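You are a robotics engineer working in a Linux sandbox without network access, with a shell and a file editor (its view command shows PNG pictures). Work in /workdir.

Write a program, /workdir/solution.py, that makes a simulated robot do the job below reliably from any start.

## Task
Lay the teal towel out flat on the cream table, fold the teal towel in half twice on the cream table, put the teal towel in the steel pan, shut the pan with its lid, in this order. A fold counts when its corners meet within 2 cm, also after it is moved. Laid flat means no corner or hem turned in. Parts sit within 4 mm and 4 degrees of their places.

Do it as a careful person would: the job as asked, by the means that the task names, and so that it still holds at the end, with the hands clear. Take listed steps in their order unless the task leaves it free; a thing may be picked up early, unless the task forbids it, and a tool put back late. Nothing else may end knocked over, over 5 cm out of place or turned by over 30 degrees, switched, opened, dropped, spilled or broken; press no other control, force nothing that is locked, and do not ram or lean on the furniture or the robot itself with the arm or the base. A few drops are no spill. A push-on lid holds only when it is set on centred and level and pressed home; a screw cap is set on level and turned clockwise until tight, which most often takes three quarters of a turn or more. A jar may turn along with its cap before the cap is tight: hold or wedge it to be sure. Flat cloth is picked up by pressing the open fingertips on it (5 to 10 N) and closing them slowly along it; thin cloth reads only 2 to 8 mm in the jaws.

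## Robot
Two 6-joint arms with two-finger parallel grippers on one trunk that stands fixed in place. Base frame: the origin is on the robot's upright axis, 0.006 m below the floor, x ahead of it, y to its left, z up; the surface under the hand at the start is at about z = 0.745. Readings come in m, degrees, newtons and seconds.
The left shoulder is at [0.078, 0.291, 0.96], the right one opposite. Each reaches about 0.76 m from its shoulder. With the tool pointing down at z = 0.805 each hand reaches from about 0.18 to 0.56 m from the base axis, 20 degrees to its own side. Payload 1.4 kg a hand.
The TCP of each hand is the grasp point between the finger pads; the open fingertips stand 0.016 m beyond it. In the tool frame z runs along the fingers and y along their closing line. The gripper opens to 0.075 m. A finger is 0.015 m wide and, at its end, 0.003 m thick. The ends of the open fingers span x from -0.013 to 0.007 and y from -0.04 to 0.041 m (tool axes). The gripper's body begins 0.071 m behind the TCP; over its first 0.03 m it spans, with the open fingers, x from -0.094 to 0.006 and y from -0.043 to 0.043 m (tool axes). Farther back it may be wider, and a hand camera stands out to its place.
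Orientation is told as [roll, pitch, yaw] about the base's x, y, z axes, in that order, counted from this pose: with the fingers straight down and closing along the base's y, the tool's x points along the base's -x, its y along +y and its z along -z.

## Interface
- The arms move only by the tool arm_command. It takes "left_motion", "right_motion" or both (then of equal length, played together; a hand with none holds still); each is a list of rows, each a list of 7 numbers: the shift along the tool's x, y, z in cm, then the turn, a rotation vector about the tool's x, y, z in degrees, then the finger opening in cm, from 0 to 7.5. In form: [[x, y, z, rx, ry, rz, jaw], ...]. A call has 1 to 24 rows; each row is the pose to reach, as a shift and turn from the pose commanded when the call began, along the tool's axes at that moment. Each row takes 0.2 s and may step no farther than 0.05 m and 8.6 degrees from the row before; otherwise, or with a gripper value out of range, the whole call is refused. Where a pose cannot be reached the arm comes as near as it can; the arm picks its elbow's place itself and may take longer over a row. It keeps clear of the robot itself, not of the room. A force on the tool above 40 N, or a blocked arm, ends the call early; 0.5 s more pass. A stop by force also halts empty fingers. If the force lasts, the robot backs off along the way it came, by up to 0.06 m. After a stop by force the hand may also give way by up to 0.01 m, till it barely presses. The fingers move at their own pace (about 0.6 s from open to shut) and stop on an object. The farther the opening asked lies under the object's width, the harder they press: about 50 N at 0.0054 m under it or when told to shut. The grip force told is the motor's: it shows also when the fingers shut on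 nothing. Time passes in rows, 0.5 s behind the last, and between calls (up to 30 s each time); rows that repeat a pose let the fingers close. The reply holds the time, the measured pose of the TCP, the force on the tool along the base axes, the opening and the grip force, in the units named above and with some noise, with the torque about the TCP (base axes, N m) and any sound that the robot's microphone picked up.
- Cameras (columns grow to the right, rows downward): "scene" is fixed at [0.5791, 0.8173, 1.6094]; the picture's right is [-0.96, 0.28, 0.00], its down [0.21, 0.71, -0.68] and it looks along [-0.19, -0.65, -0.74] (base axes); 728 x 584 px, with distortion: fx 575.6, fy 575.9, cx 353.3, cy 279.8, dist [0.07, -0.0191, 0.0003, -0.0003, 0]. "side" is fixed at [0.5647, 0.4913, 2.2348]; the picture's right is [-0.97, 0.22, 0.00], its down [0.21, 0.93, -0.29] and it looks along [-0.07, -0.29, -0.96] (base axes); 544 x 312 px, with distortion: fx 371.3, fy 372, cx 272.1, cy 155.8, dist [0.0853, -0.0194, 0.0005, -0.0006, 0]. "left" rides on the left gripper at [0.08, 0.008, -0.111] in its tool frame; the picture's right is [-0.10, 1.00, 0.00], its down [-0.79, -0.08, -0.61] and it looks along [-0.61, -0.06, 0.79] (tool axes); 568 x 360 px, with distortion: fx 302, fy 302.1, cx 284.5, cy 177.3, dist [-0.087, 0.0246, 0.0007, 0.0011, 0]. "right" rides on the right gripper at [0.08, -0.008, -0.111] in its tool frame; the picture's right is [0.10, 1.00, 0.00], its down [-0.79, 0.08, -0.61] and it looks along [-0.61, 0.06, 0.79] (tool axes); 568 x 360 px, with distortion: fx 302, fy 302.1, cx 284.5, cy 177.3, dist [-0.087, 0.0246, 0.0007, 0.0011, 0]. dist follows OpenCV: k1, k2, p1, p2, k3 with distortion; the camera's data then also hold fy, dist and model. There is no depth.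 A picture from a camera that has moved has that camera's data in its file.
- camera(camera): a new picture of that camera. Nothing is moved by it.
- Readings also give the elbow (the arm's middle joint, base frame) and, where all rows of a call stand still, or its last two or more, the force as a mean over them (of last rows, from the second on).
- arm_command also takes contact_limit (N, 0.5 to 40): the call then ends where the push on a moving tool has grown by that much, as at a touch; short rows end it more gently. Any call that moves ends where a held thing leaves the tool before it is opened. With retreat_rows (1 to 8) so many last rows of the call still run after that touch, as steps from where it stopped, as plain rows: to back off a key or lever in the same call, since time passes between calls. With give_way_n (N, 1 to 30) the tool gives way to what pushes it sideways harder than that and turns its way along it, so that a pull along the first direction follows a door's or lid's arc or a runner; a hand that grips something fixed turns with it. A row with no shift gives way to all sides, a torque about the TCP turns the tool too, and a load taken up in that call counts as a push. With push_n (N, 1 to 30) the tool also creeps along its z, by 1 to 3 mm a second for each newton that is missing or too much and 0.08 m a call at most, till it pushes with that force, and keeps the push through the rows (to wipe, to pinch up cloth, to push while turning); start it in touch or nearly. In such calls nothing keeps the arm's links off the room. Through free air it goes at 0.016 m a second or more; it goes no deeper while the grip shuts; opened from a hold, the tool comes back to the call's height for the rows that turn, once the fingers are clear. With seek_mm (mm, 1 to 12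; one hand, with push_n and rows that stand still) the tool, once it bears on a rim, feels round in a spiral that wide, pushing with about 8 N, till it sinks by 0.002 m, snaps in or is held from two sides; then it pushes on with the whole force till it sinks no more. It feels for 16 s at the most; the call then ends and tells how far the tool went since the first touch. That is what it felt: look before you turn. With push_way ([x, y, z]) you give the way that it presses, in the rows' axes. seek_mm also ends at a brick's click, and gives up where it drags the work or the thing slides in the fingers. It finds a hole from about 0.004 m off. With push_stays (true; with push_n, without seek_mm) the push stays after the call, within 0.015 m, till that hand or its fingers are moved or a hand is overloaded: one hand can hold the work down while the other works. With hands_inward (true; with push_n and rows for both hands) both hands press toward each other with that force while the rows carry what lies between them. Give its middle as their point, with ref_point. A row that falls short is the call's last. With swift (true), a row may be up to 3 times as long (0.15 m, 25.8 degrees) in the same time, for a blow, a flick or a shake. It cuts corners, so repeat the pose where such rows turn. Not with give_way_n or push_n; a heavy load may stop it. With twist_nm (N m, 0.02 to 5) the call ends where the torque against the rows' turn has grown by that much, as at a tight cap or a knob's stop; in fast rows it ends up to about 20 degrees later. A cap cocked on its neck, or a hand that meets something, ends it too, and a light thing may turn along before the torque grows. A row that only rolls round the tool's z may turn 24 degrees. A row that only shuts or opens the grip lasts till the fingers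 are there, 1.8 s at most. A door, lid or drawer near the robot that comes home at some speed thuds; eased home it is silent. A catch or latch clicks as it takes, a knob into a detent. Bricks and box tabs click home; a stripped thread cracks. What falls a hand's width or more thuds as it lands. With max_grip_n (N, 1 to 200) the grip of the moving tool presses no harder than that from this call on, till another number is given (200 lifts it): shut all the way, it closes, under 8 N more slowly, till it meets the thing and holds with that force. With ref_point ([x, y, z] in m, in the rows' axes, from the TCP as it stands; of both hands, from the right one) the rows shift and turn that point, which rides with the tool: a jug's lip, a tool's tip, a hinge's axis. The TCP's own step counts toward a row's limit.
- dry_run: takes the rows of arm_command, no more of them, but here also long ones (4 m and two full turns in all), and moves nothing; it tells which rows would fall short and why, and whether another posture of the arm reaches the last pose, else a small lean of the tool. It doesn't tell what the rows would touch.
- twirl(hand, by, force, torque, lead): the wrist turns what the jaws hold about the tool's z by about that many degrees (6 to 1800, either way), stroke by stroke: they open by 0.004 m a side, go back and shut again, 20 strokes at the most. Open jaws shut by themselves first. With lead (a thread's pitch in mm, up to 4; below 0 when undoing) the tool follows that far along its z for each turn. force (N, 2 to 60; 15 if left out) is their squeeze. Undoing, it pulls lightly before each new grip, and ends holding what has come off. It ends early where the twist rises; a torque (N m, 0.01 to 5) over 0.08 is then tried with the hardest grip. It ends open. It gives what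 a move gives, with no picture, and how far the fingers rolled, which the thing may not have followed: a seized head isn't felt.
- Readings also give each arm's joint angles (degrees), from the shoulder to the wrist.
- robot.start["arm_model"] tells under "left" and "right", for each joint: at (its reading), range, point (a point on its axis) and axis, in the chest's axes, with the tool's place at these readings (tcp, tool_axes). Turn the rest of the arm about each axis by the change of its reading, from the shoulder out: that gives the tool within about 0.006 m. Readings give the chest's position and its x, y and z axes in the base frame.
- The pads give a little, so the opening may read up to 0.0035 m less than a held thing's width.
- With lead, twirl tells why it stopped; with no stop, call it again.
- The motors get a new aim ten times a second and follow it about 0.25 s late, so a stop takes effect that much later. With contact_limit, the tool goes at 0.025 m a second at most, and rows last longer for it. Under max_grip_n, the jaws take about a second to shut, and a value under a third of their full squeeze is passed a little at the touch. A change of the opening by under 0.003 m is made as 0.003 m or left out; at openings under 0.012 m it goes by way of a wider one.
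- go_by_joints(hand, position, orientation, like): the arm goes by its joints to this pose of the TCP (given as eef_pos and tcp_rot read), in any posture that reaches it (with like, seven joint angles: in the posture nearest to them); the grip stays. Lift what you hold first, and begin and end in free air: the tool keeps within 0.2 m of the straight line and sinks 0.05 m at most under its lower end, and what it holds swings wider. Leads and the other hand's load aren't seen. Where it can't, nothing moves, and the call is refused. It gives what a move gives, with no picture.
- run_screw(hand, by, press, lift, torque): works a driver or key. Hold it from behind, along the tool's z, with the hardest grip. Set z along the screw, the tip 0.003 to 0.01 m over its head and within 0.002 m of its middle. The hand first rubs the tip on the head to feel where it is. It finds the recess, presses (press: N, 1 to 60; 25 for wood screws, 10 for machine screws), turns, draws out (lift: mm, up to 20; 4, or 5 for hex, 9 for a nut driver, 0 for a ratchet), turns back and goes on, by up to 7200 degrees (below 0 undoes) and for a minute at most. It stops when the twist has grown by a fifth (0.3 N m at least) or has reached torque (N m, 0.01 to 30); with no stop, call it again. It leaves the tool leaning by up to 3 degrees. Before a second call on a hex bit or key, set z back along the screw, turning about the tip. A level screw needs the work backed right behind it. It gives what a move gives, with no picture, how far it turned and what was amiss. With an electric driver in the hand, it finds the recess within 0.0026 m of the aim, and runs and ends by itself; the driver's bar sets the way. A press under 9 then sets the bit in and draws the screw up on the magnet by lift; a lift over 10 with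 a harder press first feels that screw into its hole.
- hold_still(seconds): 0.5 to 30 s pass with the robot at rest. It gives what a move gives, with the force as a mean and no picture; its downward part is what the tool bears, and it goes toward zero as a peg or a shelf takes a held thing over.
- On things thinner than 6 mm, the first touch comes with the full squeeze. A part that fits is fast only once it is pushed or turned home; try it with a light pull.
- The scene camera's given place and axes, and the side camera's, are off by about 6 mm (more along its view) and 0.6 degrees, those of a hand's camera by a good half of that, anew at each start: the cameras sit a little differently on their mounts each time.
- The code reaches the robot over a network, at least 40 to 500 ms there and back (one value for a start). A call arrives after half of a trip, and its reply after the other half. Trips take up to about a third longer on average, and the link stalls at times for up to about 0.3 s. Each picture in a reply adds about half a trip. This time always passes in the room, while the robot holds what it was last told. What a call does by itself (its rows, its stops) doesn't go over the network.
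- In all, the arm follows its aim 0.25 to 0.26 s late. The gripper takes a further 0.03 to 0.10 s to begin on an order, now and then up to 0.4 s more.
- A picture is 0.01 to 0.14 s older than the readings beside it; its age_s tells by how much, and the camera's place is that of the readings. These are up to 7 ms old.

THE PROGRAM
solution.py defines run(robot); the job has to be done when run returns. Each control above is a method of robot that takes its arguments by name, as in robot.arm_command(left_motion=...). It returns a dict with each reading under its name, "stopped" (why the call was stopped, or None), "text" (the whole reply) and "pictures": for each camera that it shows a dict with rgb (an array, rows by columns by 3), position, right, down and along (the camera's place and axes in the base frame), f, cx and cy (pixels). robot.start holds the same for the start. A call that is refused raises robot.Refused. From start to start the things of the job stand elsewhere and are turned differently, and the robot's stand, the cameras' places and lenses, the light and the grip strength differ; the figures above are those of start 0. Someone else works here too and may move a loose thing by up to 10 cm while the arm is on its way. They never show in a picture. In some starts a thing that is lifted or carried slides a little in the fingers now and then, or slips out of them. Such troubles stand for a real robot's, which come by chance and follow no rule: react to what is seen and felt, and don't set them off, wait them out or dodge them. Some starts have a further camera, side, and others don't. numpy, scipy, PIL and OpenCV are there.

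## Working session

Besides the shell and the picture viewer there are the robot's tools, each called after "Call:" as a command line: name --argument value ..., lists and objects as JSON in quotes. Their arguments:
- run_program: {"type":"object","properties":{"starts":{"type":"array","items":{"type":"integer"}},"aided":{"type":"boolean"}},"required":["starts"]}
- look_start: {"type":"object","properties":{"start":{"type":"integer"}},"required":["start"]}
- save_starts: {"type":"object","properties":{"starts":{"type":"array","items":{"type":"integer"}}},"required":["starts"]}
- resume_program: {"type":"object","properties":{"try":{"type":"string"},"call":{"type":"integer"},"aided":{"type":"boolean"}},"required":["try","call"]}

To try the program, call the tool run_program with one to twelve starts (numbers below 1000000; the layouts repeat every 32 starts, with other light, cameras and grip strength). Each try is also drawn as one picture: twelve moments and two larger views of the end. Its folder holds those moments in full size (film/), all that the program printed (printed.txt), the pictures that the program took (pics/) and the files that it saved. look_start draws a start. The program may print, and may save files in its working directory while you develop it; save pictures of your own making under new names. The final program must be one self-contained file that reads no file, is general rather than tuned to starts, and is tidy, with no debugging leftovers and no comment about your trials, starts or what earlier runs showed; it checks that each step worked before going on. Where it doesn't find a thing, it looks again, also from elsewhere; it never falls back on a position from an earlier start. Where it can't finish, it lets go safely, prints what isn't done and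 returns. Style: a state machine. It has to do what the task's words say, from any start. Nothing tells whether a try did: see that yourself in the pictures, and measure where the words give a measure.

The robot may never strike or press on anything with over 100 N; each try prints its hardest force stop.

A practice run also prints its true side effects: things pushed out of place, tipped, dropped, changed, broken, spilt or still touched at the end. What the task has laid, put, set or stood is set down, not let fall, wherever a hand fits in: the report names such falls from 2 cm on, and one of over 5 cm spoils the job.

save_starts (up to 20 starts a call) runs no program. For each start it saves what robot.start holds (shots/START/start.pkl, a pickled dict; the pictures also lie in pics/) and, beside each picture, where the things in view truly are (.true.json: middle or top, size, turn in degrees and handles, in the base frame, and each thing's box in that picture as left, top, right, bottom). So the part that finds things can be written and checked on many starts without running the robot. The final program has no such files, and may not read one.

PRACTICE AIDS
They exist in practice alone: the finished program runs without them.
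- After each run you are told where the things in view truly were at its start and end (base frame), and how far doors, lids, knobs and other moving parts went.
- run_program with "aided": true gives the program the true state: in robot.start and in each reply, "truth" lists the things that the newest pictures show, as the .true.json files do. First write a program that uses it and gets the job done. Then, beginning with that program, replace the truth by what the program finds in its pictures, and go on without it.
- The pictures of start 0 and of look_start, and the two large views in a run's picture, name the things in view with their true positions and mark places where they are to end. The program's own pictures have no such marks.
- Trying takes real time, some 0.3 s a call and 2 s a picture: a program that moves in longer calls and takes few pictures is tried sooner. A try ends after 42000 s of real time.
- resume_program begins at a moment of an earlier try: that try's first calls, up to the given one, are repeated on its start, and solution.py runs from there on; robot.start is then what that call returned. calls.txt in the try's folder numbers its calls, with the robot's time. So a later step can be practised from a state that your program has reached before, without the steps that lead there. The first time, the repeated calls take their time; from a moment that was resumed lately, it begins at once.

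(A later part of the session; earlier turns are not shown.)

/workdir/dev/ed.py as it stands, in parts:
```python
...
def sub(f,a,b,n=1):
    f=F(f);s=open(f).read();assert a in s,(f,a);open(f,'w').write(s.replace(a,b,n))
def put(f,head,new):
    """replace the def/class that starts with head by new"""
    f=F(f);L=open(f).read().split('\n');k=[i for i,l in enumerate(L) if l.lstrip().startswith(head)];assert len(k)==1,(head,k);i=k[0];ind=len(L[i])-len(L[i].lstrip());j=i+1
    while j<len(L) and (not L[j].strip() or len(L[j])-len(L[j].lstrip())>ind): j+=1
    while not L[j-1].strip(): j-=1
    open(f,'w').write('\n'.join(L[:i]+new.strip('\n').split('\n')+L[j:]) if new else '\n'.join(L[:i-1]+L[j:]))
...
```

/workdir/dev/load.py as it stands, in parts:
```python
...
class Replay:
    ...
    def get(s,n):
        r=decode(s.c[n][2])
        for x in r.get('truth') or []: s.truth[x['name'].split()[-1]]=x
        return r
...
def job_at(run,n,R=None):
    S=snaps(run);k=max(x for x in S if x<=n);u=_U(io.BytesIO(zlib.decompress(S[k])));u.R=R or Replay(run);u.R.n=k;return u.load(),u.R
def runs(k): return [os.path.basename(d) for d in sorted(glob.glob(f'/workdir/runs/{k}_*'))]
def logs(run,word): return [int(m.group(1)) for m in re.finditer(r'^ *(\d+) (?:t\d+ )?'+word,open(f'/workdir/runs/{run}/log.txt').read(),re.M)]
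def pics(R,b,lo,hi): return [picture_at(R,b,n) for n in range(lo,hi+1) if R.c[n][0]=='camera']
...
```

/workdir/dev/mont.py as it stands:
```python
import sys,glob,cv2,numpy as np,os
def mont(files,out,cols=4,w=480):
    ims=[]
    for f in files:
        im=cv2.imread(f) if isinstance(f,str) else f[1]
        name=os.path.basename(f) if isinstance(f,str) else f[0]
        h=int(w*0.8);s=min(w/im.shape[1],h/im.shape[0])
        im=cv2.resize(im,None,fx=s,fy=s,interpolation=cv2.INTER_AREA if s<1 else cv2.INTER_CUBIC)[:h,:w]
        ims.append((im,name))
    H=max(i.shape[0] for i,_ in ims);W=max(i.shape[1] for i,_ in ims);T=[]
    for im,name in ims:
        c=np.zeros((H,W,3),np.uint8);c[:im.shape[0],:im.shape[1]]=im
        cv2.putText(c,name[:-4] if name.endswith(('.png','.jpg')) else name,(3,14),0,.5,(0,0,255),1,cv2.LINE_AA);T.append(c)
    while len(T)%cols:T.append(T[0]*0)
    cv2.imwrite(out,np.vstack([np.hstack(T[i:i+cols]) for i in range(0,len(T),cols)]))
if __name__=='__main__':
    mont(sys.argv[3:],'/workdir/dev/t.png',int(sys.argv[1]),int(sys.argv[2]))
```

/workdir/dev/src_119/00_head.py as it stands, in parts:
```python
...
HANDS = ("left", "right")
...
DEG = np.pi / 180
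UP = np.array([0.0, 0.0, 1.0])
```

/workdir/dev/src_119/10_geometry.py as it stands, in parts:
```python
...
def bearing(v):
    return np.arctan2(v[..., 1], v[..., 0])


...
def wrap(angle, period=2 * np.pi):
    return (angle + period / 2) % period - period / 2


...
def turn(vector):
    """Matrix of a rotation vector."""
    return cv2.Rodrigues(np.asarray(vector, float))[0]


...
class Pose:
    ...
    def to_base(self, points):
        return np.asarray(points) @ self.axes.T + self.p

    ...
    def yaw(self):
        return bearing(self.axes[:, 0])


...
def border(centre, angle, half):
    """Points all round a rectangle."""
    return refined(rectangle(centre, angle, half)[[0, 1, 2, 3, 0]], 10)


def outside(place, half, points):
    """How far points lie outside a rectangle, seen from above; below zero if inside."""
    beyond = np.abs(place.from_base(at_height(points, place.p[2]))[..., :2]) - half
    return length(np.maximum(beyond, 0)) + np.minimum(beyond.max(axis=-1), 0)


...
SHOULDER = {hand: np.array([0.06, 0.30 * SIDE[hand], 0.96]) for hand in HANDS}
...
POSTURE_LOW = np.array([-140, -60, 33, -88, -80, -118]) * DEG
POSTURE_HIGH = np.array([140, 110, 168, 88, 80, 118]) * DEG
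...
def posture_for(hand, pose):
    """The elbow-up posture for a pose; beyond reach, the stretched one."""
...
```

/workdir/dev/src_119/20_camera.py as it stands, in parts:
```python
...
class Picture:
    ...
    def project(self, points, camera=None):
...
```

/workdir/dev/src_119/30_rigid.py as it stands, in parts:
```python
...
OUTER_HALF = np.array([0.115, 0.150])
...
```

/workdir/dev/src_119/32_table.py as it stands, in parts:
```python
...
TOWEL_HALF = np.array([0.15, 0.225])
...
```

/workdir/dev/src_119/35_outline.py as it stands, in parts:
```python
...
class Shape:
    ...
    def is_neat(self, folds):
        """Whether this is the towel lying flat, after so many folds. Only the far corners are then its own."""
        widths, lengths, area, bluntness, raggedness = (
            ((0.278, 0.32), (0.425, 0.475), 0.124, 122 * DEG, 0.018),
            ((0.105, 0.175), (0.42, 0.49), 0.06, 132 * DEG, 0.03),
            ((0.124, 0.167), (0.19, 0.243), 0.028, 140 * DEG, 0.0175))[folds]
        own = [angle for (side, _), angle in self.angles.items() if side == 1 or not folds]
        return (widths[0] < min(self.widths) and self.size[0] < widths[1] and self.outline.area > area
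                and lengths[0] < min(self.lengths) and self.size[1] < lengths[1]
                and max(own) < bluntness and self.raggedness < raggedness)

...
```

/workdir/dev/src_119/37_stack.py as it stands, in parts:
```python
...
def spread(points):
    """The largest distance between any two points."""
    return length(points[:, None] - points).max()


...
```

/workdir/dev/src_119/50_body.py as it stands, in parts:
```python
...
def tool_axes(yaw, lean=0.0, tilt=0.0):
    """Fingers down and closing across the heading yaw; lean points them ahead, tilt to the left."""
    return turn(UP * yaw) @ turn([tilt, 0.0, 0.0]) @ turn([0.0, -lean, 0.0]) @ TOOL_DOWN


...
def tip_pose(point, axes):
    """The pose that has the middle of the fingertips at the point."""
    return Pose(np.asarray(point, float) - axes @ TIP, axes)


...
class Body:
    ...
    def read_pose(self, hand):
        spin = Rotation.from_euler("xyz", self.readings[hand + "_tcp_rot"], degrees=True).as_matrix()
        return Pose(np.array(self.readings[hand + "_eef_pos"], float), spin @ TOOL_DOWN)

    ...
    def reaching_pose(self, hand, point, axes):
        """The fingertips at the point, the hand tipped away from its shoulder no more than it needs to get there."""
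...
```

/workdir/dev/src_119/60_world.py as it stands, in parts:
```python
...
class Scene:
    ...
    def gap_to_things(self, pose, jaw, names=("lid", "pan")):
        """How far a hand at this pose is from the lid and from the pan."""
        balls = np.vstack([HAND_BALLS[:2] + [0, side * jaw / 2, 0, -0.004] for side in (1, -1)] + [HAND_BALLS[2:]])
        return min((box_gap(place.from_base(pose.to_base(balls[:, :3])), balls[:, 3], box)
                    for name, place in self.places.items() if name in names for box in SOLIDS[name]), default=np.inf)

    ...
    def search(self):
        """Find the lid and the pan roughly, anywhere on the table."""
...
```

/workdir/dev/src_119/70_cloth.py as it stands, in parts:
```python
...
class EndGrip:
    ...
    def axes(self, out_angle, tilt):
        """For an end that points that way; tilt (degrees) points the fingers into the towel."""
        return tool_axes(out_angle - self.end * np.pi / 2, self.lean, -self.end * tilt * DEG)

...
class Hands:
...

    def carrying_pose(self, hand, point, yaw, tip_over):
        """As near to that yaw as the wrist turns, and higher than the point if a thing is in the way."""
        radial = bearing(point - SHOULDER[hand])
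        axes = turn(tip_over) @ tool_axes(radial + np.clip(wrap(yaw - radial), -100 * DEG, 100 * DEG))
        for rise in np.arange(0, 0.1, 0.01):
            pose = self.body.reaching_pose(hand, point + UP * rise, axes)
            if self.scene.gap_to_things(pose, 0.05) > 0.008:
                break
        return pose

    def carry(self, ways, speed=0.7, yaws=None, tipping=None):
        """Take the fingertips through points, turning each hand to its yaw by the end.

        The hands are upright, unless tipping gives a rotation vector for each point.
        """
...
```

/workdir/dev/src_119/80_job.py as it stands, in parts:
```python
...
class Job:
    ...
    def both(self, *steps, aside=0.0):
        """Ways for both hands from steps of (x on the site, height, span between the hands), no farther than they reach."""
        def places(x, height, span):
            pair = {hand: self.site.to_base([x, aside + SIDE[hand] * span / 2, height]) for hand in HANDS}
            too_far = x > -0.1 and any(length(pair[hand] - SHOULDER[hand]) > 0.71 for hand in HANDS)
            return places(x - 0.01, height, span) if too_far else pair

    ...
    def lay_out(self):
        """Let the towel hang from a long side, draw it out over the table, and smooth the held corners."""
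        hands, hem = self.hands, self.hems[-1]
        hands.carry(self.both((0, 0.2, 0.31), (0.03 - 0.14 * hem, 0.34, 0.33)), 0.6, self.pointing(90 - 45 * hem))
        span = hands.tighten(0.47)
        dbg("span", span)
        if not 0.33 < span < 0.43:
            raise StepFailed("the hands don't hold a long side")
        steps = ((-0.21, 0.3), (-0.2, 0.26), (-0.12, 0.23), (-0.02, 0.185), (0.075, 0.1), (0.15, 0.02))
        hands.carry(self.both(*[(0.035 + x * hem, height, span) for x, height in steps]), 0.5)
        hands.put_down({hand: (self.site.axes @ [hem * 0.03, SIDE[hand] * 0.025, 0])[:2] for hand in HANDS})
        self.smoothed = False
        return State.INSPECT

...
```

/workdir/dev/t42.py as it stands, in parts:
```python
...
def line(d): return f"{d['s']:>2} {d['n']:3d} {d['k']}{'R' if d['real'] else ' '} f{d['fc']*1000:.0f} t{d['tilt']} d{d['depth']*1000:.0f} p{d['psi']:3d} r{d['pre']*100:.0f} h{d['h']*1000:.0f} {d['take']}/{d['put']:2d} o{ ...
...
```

```bash
cd /workdir; cat > dev/t118.py <<'E'
exec(open('/workdir/dev/load.py').read())
mm=lambda v:np.round(np.asarray(v,float)*1000).astype(int).tolist()
job,R=job_at('119_start85',319);b=job.body;site=job.site;self=job;H=job.hands
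print(POSTURE_LOW/DEG,POSTURE_HIGH/DEG)
room = {name: outside(place, OUTER_HALF, border(site.p, site.yaw, TOWEL_HALF)).min() for name, place in self.scene.places.items()}
aside = max(0.0, room["lid"] - 0.01);span=.41
steps = np.array([(0.14, 0.17, 80), (0.13, 0.14, 80), (0.06, 0.112, 80), (0.01, 0.075, 65), (-0.04, 0.035, 45), (-0.09, 0.02, 28)])
nearer = np.clip(site.p[0] - 0.415, 0, 0.05)
W=self.both(*[(x - nearer, height, span) for x, height, _ in steps], aside=aside)
b.readings=R.get(348)
for h in HANDS:
    b.aim[h]=b.read_pose(h);yaw=b.yaw(h);print(h,yaw/DEG)
    for p,t in zip(W[h],steps[:,2]):
        radial=bearing(p-SHOULDER[h]);o=[]
        for sh in(1,.75,.5,.25,0):
            try: q=H.carrying_pose(h,p,yaw,-site.axes[:,1]*t*DEG*sh);o.append((posture_for(h,q)/DEG).round().astype(int).tolist())
            except StepFailed: o.append(None)
        print(mm(p),round(radial/DEG),(posture_for(h,tip_pose(p,turn(-site.axes[:,1]*t*DEG)@tool_axes(yaw)))/DEG).round(),o)
E
python3 dev/t118.py; grep -n -B2 "FAILED" runs/119_start89/log.txt runs/119_start205/log.txt runs/119_start73/log.txt runs/119_start98/log.txt| cut -c10-230
```

```text
[-140.  -60.   33.  -88.  -80. -118.] [140. 110. 168.  88.  80. 118.]
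left -74.49829186798391
[497, -70, 908] -40 [-59.  59.  72.  -9.  71.  58.] [[-59, 59, 72, -9, 71, 58], [-57, 61, 47, 43, 55, 33], [-53, 66, 29, 62, 38, 28], [-48, 64, 24, 67, 20, 28], [-43, 56, 38, 59, 1, 32]]
[487, -73, 878] -41 [-60.  62.  73. -11.  72.  57.] [[-60, 62, 73, -11, 72, 57], [-58, 62, 52, 38, 56, 31], [-54, 69, 28, 63, 37, 27], [-49, 66, 26, 66, 20, 27], [-43, 70, 15, 74, 1, 31]]
[420, -91, 850] -47 [-68.  64.  71.   8.  78.  36.] [[-67, 69, 57, 35, 74, 30], [-65, 63, 56, 44, 59, 19], [-61, 66, 40, 63, 39, 18], [-55, 64, 35, 68, 20, 20], [-49, 71, 19, 78, 0, 25]]
[371, -104, 813] -52 [-72.  69.  55.  48.  65.   8.] [[-72, 69, 55, 48, 65, 8], [-68, 66, 52, 55, 48, 10], [-64, 66, 44, 63, 32, 12], [-59, 66, 39, 67, 16, 16], [-54, 71, 26, 77, 0, 20]]
[323, -117, 773] -58 [-73.  70.  51.  57.  45.   2.] [[-73, 70, 51, 57, 45, 2], [-70, 68, 50, 59, 34, 6], [-66, 68, 46, 63, 22, 9], [-63, 71, 38, 69, 11, 12], [-59, 70, 39, 68, 0, 15]]
[275, -129, 758] -63 [-74.  69.  49.  61.  28.   1.] [None, [-71, 68, 49, 62, 21, 3], [-69, 68, 47, 63, 14, 6], [-67, 69, 44, 66, 7, 8], [-64, 71, 39, 69, 0, 10]]
right -74.44698565328027
[603, -466, 908] -17 [-34.  46. 104. -45.  48.  78.] [[-34, 46, 104, -45, 48, 78], [-32, 40, 91, -1, 39, 62], [-28, 46, 65, 38, 26, 54], [-24, 61, 31, 67, 13, 52], [-21, 55, 40, 61, 2, 54]]
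[594, -469, 878] -18 [-34.  50. 105. -51.  48.  78.] [[-34, 50, 105, -51, 48, 78], [-32, 42, 95, -7, 40, 61], [-29, 46, 72, 31, 26, 53], [-25, 61, 36, 64, 13, 51], [-21, 63, 29, 70, 1, 53]]
[526, -487, 850] -22 [-42.  50. 117. -59.  56.  74.] [[-42, 50, 117, -59, 56, 74], [-39, 38, 109, -12, 45, 54], [-35, 38, 92, 22, 30, 47], [-30, 48, 66, 52, 14, 46], [-26, 60, 40, 74, 0, 49]]
[478, -500, 813] -26 [-46.  43. 118. -27.  53.  52.] [[-46, 43, 118, -27, 53, 52], [-43, 38, 109, 2, 40, 43], [-38, 38, 97, 24, 26, 41], [-34, 44, 80, 45, 12, 42], [-29, 57, 55, 68, 0, 45]]
[429, -513, 773] -30 [-48.  40. 113.   2.  39.  35.] [[-48, 40, 113, 2, 39, 35], [-45, 39, 107, 15, 29, 35], [-41, 41, 99, 28, 18, 36], [-37, 44, 89, 40, 9, 38], [-34, 51, 76, 53, 0, 41]]
[381, -525, 758] -35 [-49.  38. 110.  19.  25.  28.] [[-49, 37, 110, 21, 25, 28], [-46, 39, 106, 25, 18, 30], [-44, 40, 101, 31, 12, 32], [-41, 42, 95, 38, 6, 34], [-39, 46, 89, 45, 0, 36]]
start89/log.txt-27-   STOP 155 row 4 (right hand): the force on the tool passed its limit at 41 N (the readings are from
start89/log.txt-28-156 t280 INSPECT [2.8, 2.5]
start89/log.txt:29:   FAILED at 157 travel:1084 < clear_view:1141 < overview:1357 < inspect:2221

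start89/log.txt-123-579 t1045 TAKE_FLAP [3.9, 3.4]
start89/log.txt-124-     583 contrast [0.0358, 0.3039]
start89/log.txt:125:   FAILED at 585 reaching_pose:979 < go_to:1093 < hover:1437 < pinch_tip:1565 < take_flap:2364

start89/log.txt-135-     631 hang 490 [44, 75, 471]
start89/log.txt-136-   STOP 634 row 6 (left hand): the held thing left the tool
start89/log.txt:137:   FAILED at 634 guide:1514 < carry:1497 < take_tail:2295

start89/log.txt-146-661 t1194 TAKE_TAIL [10.4]
start89/log.txt-147-     667 hang 265 [-63, 69, 308]
start89/log.txt:148:   FAILED at 692 grip_pose:1428 < smooth:1597 < pinch_lone_tip:1579 < take_tail:2313

start205/log.txt-84-459 t817 LAY_OUT [3.9, 4.3]
start205/log.txt-85-     462 span 0.3296
start205/log.txt:86:   FAILED at 462 lay_out:2379

start205/log.txt-99-519 t933 TAKE_TAIL [5.5]
start205/log.txt-100-   STOP 520 row 4 (right hand): the held thing left the tool
start205/log.txt:101:   FAILED at 520 guide:1514 < carry:1497 < take_tail:2288

start205/log.txt-118-609 t1082 TAKE_FLAP [4.3, 2.3]
start205/log.txt-119-     613 contrast [0.0051, 0.0117]
start205/log.txt:120:   FAILED at 617 corner:632 < tip:646 < pinch_tip:1565 < take_flap:2364

start205/log.txt-140-729 t1282 LAY_OUT [4.3, 2.3]
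start205/log.txt-141-     732 span 0.3039
start205/log.txt:142:   FAILED at 732 lay_out:2379

start205/log.txt-178-965 t1686 LAY_OUT [4.3, 5.1]
start205/log.txt-179-     968 span 0.3246
start205/log.txt:180:   FAILED at 968 lay_out:2379

start73/log.txt-19-86 t161 TAKE_TAIL [8.4]
start73/log.txt-20-     92 hang 370 [-22, -55, 335]
start73/log.txt:21:   FAILED at 164 corner:632 < tip:646 < pinch_tip:1565 < pinch_lone_tip:1580 < take_tail:2313

start73/log.txt-117-673 t1182 LAY_OUT [3.2, 2.6]
start73/log.txt-118-   STOP 674 row 19 (right hand): the held thing left the tool
start73/log.txt:119:   FAILED at 674 guide:1514 < carry:1497 < lay_out:2375

start73/log.txt-132-707 t1250 TAKE_TAIL [7.0]
start73/log.txt-133-     713 hang 275 [-19, -7, 303]
start73/log.txt:134:   FAILED at 737 corner:632 < tip:646 < pinch_lone_tip:1578 < take_tail:2313

start98/log.txt-4-     37 locate left True 0.98 moved 2 lid err [-2, 4, 1] -0.7
start98/log.txt-5-   STOP 44 row 5 (left hand): the held thing left the tool
start98/log.txt:6:   FAILED at 44 guide:1514 < swing:1922 < set_down:1937 < shift:1945 < clear_site:2215

start98/log.txt-86-     428 shape [315, -290] yaw 3 area 0.034 size [157, 235] w [141, 153] l [201, 221] ang [123, 126, 117, 112] rag 10 | GAP 28 [[5, 0, 6], [7, -3, 11], [1, -11, 18], [-13, 13, 32]] at [399, -395]
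start98/log.txt-87-428 t730 GRAB 
start98/log.txt:88:   FAILED at 433 corner:632 < tip:646 < pinch_tip:1565 < grab:2274

start98/log.txt-108-552 t945 TAKE_FLAP [3.8, 4.7]
start98/log.txt-109-     556 contrast [0.019, 0.0203]
start98/log.txt:110:   FAILED at 560 corner:632 < tip:646 < pinch_tip:1565 < take_flap:2364
```

```bash
cd /workdir; cat > dev/t119.py <<'E'
import re,glob,sys
for k in sys.argv[1:]:
  for f in sorted(glob.glob(f'runs/{k}_*/log.txt')):
    L=open(f).read().splitlines();st=None;held='';ss=None;prev=None
    for i,l in enumerate(L):
        m=re.match(r'(\d+) t\d+ (\w+)',l)
        if m: prev,st=st,m.group(2)
        if ' held (' in l: ph,held=held,l.split('held')[1]
        if ' contrast' in l: con=l.split('contrast')[1]
        m=re.search(r'(\d+) span ([\d.]+)',l)
        if m and st=='STRETCH': ss=float(m.group(2))
        if m and st=='LAY_OUT' and prev=='TAKE_FLAP':
            nx=next((re.search(r'open ([\d.]+)',x).group(1) for x in L[i:] if 'shape' in x and 'open' in x),'')
            print(f.split('/')[1][:3],f.split('start')[1].split('/')[0],m.group(1),ph.replace("'",''),ss,con,held.replace("'",''),m.group(2),nx)
E
python3 dev/t119.py 118 119
```

```text
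118 205 206  (l, 0, 46) (r, 2, 38) 0.5006  [0.0378, 0.0154]  (l, 3, 36) (r, 2, 39) 0.3398 0.56
118 205 321  (l, 2, 37) (r, 0, 37) 0.5238  [0.0188, 0.2515]  (l, 2, 33) (r, 3, 41) 0.3719 1.0
118 205 672  (l, 2, 41) (r, 0, 79) 0.4855  [0.0107, 0.0476]  (l, 2, 38) (r, 3, 41) 0.3719 1.0
118 73 191  (l, 2, 30) (r, 0, 38) 0.4701  [0.2738, 0.0178]  (l, 1, 40) (r, 0, 37) 0.3801 0.99
118 88 399  (l, 3, 24) (r, 1, 45) 0.4981  [0.0183, 0.2515]  (l, 3, 22) (r, 2, 45) 0.3843 1.0
118 89 315  (l, 2, 48) (r, 0, 41) 0.4997  [0.0791, 0.2166]  (l, 2, 49) (r, 3, 49) 0.3559 0.92
118 90 216  (l, 3, 40) (r, 1, 38) 0.5001  [0.0279, 0.2901]  (l, 3, 39) (r, 2, 43) 0.3593 0.99
118 91 159  (l, 3, 40) (r, 1, 50) 0.4721  [0.0227, 0.3469]  (l, 3, 39) (r, 2, 40) 0.389 0.99
118 91 551  (l, 1, 28) (r, 3, 46) 0.466  [0.0192, 0.1218]  (l, 1, 30) (r, 0, 39) 0.38 1.0
118 92 166  (l, 1, 48) (r, 3, 52) 0.4856  [0.0321, 0.2497]  (l, 1, 49) (r, 0, 34) 0.3518 0.91
118 92 507  (l, 1, 40) (r, 3, 43) 0.5251  [0.0278, 0.2661]  (l, 1, 41) (r, 0, 41) 0.3778 1.0
118 93 162  (l, 3, 40) (r, 1, 54) 0.4864  [0.0293, 0.2084]  (l, 3, 43) (r, 2, 48) 0.3897 0.96
118 93 712  (l, 3, 90) (r, 2, 26) 0.4695  [0.0319, 0.0859]  (l, 3, 73) (r, 2, 45) 0.3973 0.83
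118 94 169  (l, 3, 43) (r, 1, 86) 0.4728  [0.0355, 0.2014]  (l, 3, 40) (r, 2, 43) 0.3774 0.99
118 94 491  (l, 3, 39) (r, 1, 38) 0.5139  [0.0257, 0.2362]  (l, 3, 36) (r, 2, 41) 0.3865 1.0
118 95 153  (l, 3, 58) (r, 1, 38) 0.4717  [0.0182, 0.3927]  (l, 3, 53) (r, 2, 44) 0.3554 0.9
118 95 534  (l, 1, 39) (r, 3, 40) 0.5136  [0.0221, 0.2814]  (l, 1, 34) (r, 0, 41) 0.3797 1.0
118 95 763  (l, 1, 45) (r, 3, 40) 0.5101  [0.0249, 0.1649]  (l, 1, 42) (r, 0, 38) 0.3522 0.99
119 100 161  (l, 3, 41) (r, 1, 49) 0.4981  [0.0226, 0.1158]  (l, 3, 38) (r, 2, 33) 0.3686 0.96
119 100 404  (l, 3, 26) (r, 1, 38) 0.5363  [0.0246, 0.005]  (l, 0, 39) (r, 1, 38) 0.3783 0.48
119 100 545  (l, 3, 39) (r, 1, 40) 0.4993  [0.0251, 0.3627]  (l, 3, 38) (r, 2, 48) 0.3542 0.98
119 100 744  (l, 0, 76) (r, 2, 23) 0.4689  [0.0209, 0.0291]  (l, 3, 120) (r, 1, 35) 0.4229 0.6
119 101 263  (l, 3, 50) (r, 1, 40) 0.4978  [0.0169, 0.2759]  (l, 3, 51) (r, 2, 46) 0.3606 0.95
119 101 537  (l, 3, 56) (r, 1, 38) 0.4683  [0.031, 0.2595]  (l, 3, 55) (r, 2, 46) 0.339 0.97
119 101 791  (l, 3, 39) (r, 1, 35) 0.4859  [0.0319, 0.2312]  (l, 3, 40) (r, 2, 38) 0.3479 0.97
119 205 168  (l, 0, 42) (r, 2, 41) 0.5097  [0.3157, 0.0145]  (l, 3, 36) (r, 2, 44) 0.3817 1.0
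119 205 462  (l, 1, 31) (r, 3, 50) 0.4678  [0.0128, 0.1876]  (l, 1, 40) (r, 0, 42) 0.3296 0.42
119 205 732  (l, 0, 44) (r, 2, 39) 0.4959  [0.023, 0.0117]  (l, 1, 111) (r, 2, 40) 0.3039 0.31
119 205 968  (l, 1, 46) (r, 3, 51) 0.4705  [0.1925, 0.0165]  (l, 2, 43) (r, 3, 50) 0.3246 
119 212 150  (l, 2, 76) (r, 0, 37) 0.4828  [0.0258, 0.2367]  (l, 2, 86) (r, 3, 39) 0.3235 0.43
119 212 266  (l, 2, 48) (r, 0, 35) 0.526  [0.2211, 0.025]  (l, 1, 34) (r, 0, 34) 0.3779 1.0
119 73 288  (l, 3, 4) (r, 1, 38) 0.4968  [0.214, 0.0219]  (l, 0, 45) (r, 1, 37) 0.3867 1.0
119 73 636  (l, 3, 46) (r, 1, 41) 0.4979  [0.0686, 0.0224]  (l, 0, 35) (r, 1, 41) 0.365 0.94
119 85 174  (l, 0, 42) (r, 2, 46) 0.4978  [0.0198, 0.0171]  (l, 3, 50) (r, 2, 47) 0.3535 0.78
119 85 308  (l, 0, 46) (r, 2, 36) 0.5008  [0.4071, 0.0184]  (l, 3, 37) (r, 2, 38) 0.3872 1.0
119 85 523  (l, 1, 53) (r, 3, 50) 0.4532  [0.0283, 0.2465]  (l, 1, 49) (r, 0, 41) 0.3748 1.0
119 85 716  (l, 3, 48) (r, 1, 15) 0.4749  [0.0154, 0.1155]  (l, 3, 42) (r, 2, 41) 0.3894 1.0
119 85 873  (l, 0, 45) (r, 2, 39) 0.5133  [0.0267, 0.0187]  (l, 3, 38) (r, 2, 39) 0.372 0.75
119 89 152  (l, 0, 42) (r, 2, 36) 0.4683  [0.2482, 0.0265]  (l, 3, 40) (r, 2, 34) 0.3971 0.98
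119 89 348  (l, 3, 24) (r, 1, 52) 0.5244  [0.0142, 0.1774]  (l, 3, 22) (r, 2, 39) 0.4288 1.0
119 89 807  (l, 1, 39) (r, 3, 34) 0.4977  [0.0744, 0.0216]  (l, 2, 47) (r, 3, 34) 0.3877 1.0
119 95 159  (l, 3, 37) (r, 1, 44) 0.486  [0.0245, 0.2675]  (l, 3, 36) (r, 2, 40) 0.395 1.0
119 96 164  (l, 3, 40) (r, 1, 38) 0.5129  [0.0214, 0.2375]  (l, 3, 37) (r, 2, 45) 0.3744 0.63
119 96 313  (l, 0, 35) (r, 2, 33) 0.5117  [0.0224, 0.2682]  (l, 0, 38) (r, 1, 41) 0.3532 0.83
119 96 421  (l, 3, 55) (r, 1, 49) 0.4685  [0.2011, 0.0307]  (l, 0, 28) (r, 1, 47) 0.356 0.92
119 97 197  (l, 3, 38) (r, 1, 34) 0.4992  [0.4544, 0.0332]  (l, 0, 32) (r, 1, 35) 0.3704 1.0
119 98 273  (l, 3, 40) (r, 1, 28) 0.5001  [0.0135, 0.2215]  (l, 3, 37) (r, 2, 38) 0.3943 1.0
119 98 705  (l, 2, 44) (r, 0, 39) 0.5114  [0.0336, 0.1721]  (l, 2, 42) (r, 3, 36) 0.3915 1.0
119 99 347  (l, 2, 48) (r, 3, 46) 0.4521  [0.0374, 0.0328]  (l, 1, 39) (r, 0, 81) 0.3745 0.69
119 99 623  (l, 1, 47) (r, 3, 37) 0.5097  [0.3357, 0.0202]  (l, 2, 43) (r, 3, 36) 0.3778 1.0
```

```bash
cd /workdir; python3 - <<'E'
import json
t=json.load(open('shots/1000/pics/000_scene.true.json'))
print({k:v for k,v in t.items() if k!='things'})
print([x for x in t['things'] if 'towel' in x['name']])
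exec(open('/workdir/dev/load.py').read())
R=Replay('119_start98')
for n in range(len(R.c)-60,len(R.c)): R.get(n)
print(R.truth['towel'])
E
cat dev/ed.py; cat dev/t92.py
```

```text
{'time_s': 0.0}
[{'name': 'teal towel', 'centre': [0.359, 0.004, 0.759], 'corners': [[0.262, 0.021, 0.76], [0.367, -0.134, 0.751], [0.449, 0.057, 0.741], [0.326, 0.142, 0.756]], 'top_z': 0.799, 'own_corners': [[0.449, 0.057, 0.741], [0.354, -0.08, 0.739], [0.424, -0.041, 0.763], [0.253, 0.111, 0.74]], 'lies_open': 0.25, 'box': [358, 243, 447, 336]}]
{'name': 'teal towel', 'centre': [0.325, -0.276, 0.754], 'corners': [[0.236, -0.181, 0.761], [0.262, -0.386, 0.745], [0.417, -0.375, 0.755], [0.373, -0.155, 0.752]], 'top_z': 0.775, 'own_corners': [[0.404, -0.38, 0.752], [0.417, -0.375, 0.755], [0.404, -0.367, 0.77], [0.406, -0.367, 0.745]], 'lies_open': 0.27}
import glob
def F(k): return glob.glob(f'/workdir/src/{k}_*.py')[0] if isinstance(k,int) or k=='00' else '/workdir/'+k
def sub(f,a,b,n=1):
    f=F(f);s=open(f).read();assert a in s,(f,a);open(f,'w').write(s.replace(a,b,n))
def put(f,head,new):
    """replace the def/class that starts with head by new"""
    f=F(f);L=open(f).read().split('\n');k=[i for i,l in enumerate(L) if l.lstrip().startswith(head)];assert len(k)==1,(head,k);i=k[0];ind=len(L[i])-len(L[i].lstrip());j=i+1
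    while j<len(L) and (not L[j].strip() or len(L[j])-len(L[j].lstrip())>ind): j+=1
    while not L[j-1].strip(): j-=1
    open(f,'w').write('\n'.join(L[:i]+new.strip('\n').split('\n')+L[j:]) if new else '\n'.join(L[:i-1]+L[j:]))
def add(f,new): open(F(f),'a').write(new)
exec(open('/workdir/dev/load.py').read())
# crops round the true corners, with the truth projected by the calibrated camera
ims=[]
for a in sys.argv[1:]:
    run,rng=a.split(':');run=run.replace('_','_start');lo,hi=map(int,rng.split('-'));job,R=job_at(run,hi)
    for p in pics(R,job.body,lo,hi):
        C=np.array(R.truth['towel']['own_corners']);px=p.project(C);ok=(px>0).all(1)&(px<p.rgb.shape[1::-1]).all(1)
        if not ok.any(): continue
        c=px[ok][length(px[ok]-p.middle).argmin()];im=cv2.warpAffine(p.rgb,np.array([[3,0,165-3*c[0]],[0,3,165-3*c[1]]]),(330,330))
        for q in px[ok]: cv2.circle(im,tuple(np.round(165+3*(q-c)).astype(int)),2,(255,0,0),-1)
        cv2.putText(im,f"{run[9:]} {p.n} {p.name[0]}",(4,14),0,.5,(0,0,0),1);ims.append(im);print(run,p.n,p.name,np.round(1000*(p.camera.p-C[ok][0])),np.round(p.posture/DEG) if p.name in HANDS else '')
while len(ims)%4: ims.append(0*ims[0])
cv2.imwrite('dev/t.png',np.vstack([np.hstack(ims[i:i+4]) for i in range(0,len(ims),4)])[...,::-1])
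```

```bash
cd /workdir; cat > dev/t120.py <<'E'
exec(open('/workdir/dev/load.py').read())
ims=[]
for k in sys.argv[1:]:
  for run in runs(k):
    f=logs(run,'FETCH_LID');c=[n for n in logs(run,'CHECK_PAN') if f and n<f[0]]
    if not c: continue
    job,R=job_at(run,c[-1]);e=min(n for n in logs(run,'shape') if n>c[-1]);P=pics(R,job.body,c[-1],e);p=P[-2];L=job.laid
    u,v=np.meshgrid(np.arange(-.11,.11,.0008),np.arange(.15,-.15,-.0008));px=p.project(L.to_base(np.stack([u,v*job.end,0*u+.014],-1))).astype(np.float32)
    im=cv2.remap(p.rgb,px[...,0],px[...,1],1)[...,::-1].copy();cv2.line(im,(10,360),(35,360),(0,0,255),2)
    ims.append((f"{run[:3]}_{run[9:]} {spread(np.array(R.truth['towel']['own_corners'])[:,:2])*1e3:.0f}",im))
mont(ims,'/workdir/dev/t.png',6,275)
E
python3 dev/t120.py 117 118 119
```

```text
(no output)
```

View /workdir/dev/t.png

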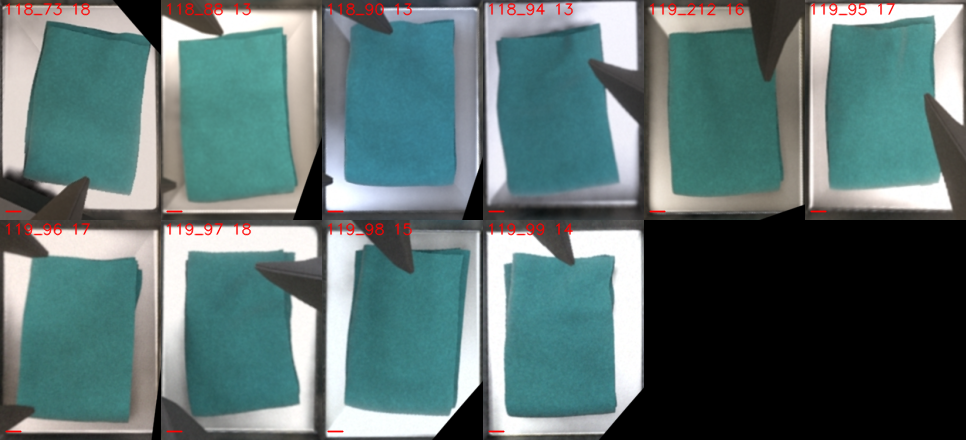

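```bash
cd /workdir; python3 - <<'E'
exec(open('dev/ed.py').read())
put(70,'def carrying_pose(','''
    def carrying_pose(self, hand, point, yaw, tip_over):
        """As near to that yaw and tipping as the arm gets, and higher than the point if a thing is in the way."""
        radial = bearing(point - SHOULDER[hand])
        upright = tool_axes(radial + np.clip(wrap(yaw - radial), -100 * DEG, 100 * DEG))
        for rise in np.arange(0, 0.1, 0.01):
            try:
                pose = self.body.reaching_pose(hand, point + UP * rise, turn(tip_over) @ upright)
            except StepFailed:
                pose = self.body.reaching_pose(hand, point + [0.015, 0, rise], turn(tip_over / 2) @ upright)
            if self.scene.gap_to_things(pose, 0.05) > 0.008:
                break
        return pose
''')
sub(80,'0.33 < span < 0.43','0.315 < span < 0.435')
sub(35,'(0.19, 0.243), 0.028, 140 * DEG, 0.0175)','(0.19, 0.256), 0.028, 140 * DEG, 0.0185)')
E
cat > dev/t121.py <<'E'
import re,glob,sys
import numpy as np
rows={'CHECK_PAN':[],'CHECK_FOLD':[]}
for k in sys.argv[1:]:
  for f in sorted(glob.glob(f'runs/{k}_*/log.txt')):
    for l in open(f):
        m=re.match(r'(\d+) t\d+ (\w+)',l)
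        if m: st=m.group(2)
        m=re.search(r'(\d+) stack (\d+)n(\d+)l([-\d]+)c\d+ true (\d+) (.*)',l)
        if m and st in rows: rows[st].append((max(int(m.group(2)),int(m.group(3)) if m.group(4)=='-' else int(m.group(4))),int(m.group(5)),f.split('/')[1].replace('start','')+':'+m.group(1),m.group(6)))
for st,R in rows.items():
    print(st,len(R));R.sort()
    for v in sorted({r[0] for r in R}): print(' ',v,[r[1] for r in R if r[0]==v])
for r in rows['CHECK_PAN']:
    if r[1]-r[0]>=4: print(r)
E
python3 dev/t121.py $(seq 106 119)
```

```text
CHECK_PAN 50
  4 [13, 198, 237]
  7 [14, 17, 203, 224]
  8 [26]
  9 [13, 18]
  10 [13, 40]
  11 [262]
  13 [12, 13, 17]
  14 [13, 17]
  15 [15, 16]
  16 [12]
  18 [14, 15, 17, 17, 18, 18, 18, 210]
  19 [16]
  20 [17, 21]
  21 [26]
  22 [14, 23]
  23 [226]
  24 [34]
  25 [17]
  26 [18, 23, 28, 33, 231]
  27 [12]
  29 [16, 34, 237]
  30 [42]
  32 [32]
  34 [29]
CHECK_FOLD 166
  6 [18]
  8 [8]
  9 [11, 14, 169]
  10 [12, 12, 13, 13, 169, 191]
  11 [10, 11, 14]
  12 [6, 11, 12, 12, 13, 14, 16, 16, 19]
  13 [8, 11, 11, 13, 14, 14, 15, 15, 16, 17, 18, 191]
  14 [8, 10, 14, 14, 14, 14, 14, 16, 16, 16, 16, 17, 17, 23]
  15 [9, 13, 13, 13, 13, 14, 14, 15, 15, 16, 16, 17, 18, 20, 21, 23]
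  16 [11, 14, 14, 14, 14, 14, 15, 15, 15, 16, 16, 16, 16, 16, 17, 17, 18, 18, 18, 19, 20, 23, 25]
  17 [12, 14, 15, 16, 16, 16, 16, 16, 16, 18, 18, 18, 18]
  18 [13, 14, 14, 16, 16, 17, 17, 17, 18, 18, 18, 19, 19, 19, 19, 20, 20, 22]
  19 [13, 15, 16, 16, 16, 17, 17, 17, 18, 18, 18, 19, 19, 23]
  20 [17, 17, 18, 19, 20, 21, 21, 23, 23, 23]
  21 [17, 18, 19, 20, 37]
  22 [15, 18, 19, 19, 21]
  23 [15, 21, 22, 23, 23, 23]
  24 [19, 22, 22]
  25 [20]
  31 [20]
  43 [13]
  52 [23]
(4, 13, '114_34:232', '[[-3, 2], [3, -2], [1, 1], [9, -4]]')
(4, 198, '110_62:668', '[[15, -98], [-15, 98], [-12, 97], [-17, 97]]')
(4, 237, '110_63:828', '[[-2, 2], [2, -2], [-1, 1], [-46, -230]]')
(7, 14, '119_99:787', '[[2, -2], [-2, 2], [8, -2], [8, -7]]')
(7, 17, '110_59:330', '[[5, 1], [-5, -1], [-4, 16], [-7, 10]]')
(7, 203, '110_62:699', '[[17, -100], [-17, 100], [-12, 101], [-13, 99]]')
(7, 224, '110_57:424', '[[17, -108], [-17, 108], [-14, 113], [-14, 109]]')
(8, 26, '115_86:916', '[[-5, -4], [5, 4], [18, 8], [10, 2]]')
(9, 13, '118_94:725', '[[0, 5], [0, -5], [0, 8], [-4, 0]]')
(9, 18, '110_56:648', '[[-1, -1], [1, 1], [5, 16], [0, 13]]')
(10, 40, '110_56:677', '[[5, -10], [-5, 10], [-2, 27], [-11, 27]]')
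(11, 262, '110_58:455', '[[1, -1], [-1, 1], [-6, 12], [-57, -245]]')
(13, 17, '119_95:310', '[[-5, -1], [5, 1], [7, 12], [3, -1]]')
(18, 210, '110_57:396', '[[-16, 101], [16, -101], [-11, 107], [-11, 92]]')
(21, 26, '110_56:321', '[[6, -5], [-6, 5], [-6, 4], [-7, 17]]')
(23, 226, '110_63:317', '[[9, -107], [-9, 107], [-35, 115], [-18, 104]]')
(24, 34, '110_43:698', '[[12, -4], [-12, 4], [-14, 16], [-4, 4]]')
(26, 33, '110_56:350', '[[14, -9], [-14, 9], [1, -1], [0, 11]]')
(26, 231, '110_63:346', '[[6, -106], [-6, 106], [-26, 123], [-19, 110]]')
(29, 34, '110_43:726', '[[6, -4], [-6, 4], [-19, 19], [-10, 9]]')
(29, 237, '110_63:373', '[[0, -107], [0, 107], [-19, 129], [-17, 114]]')
(30, 42, '110_56:378', '[[9, -5], [-9, 5], [-28, 15], [-8, 17]]')
```

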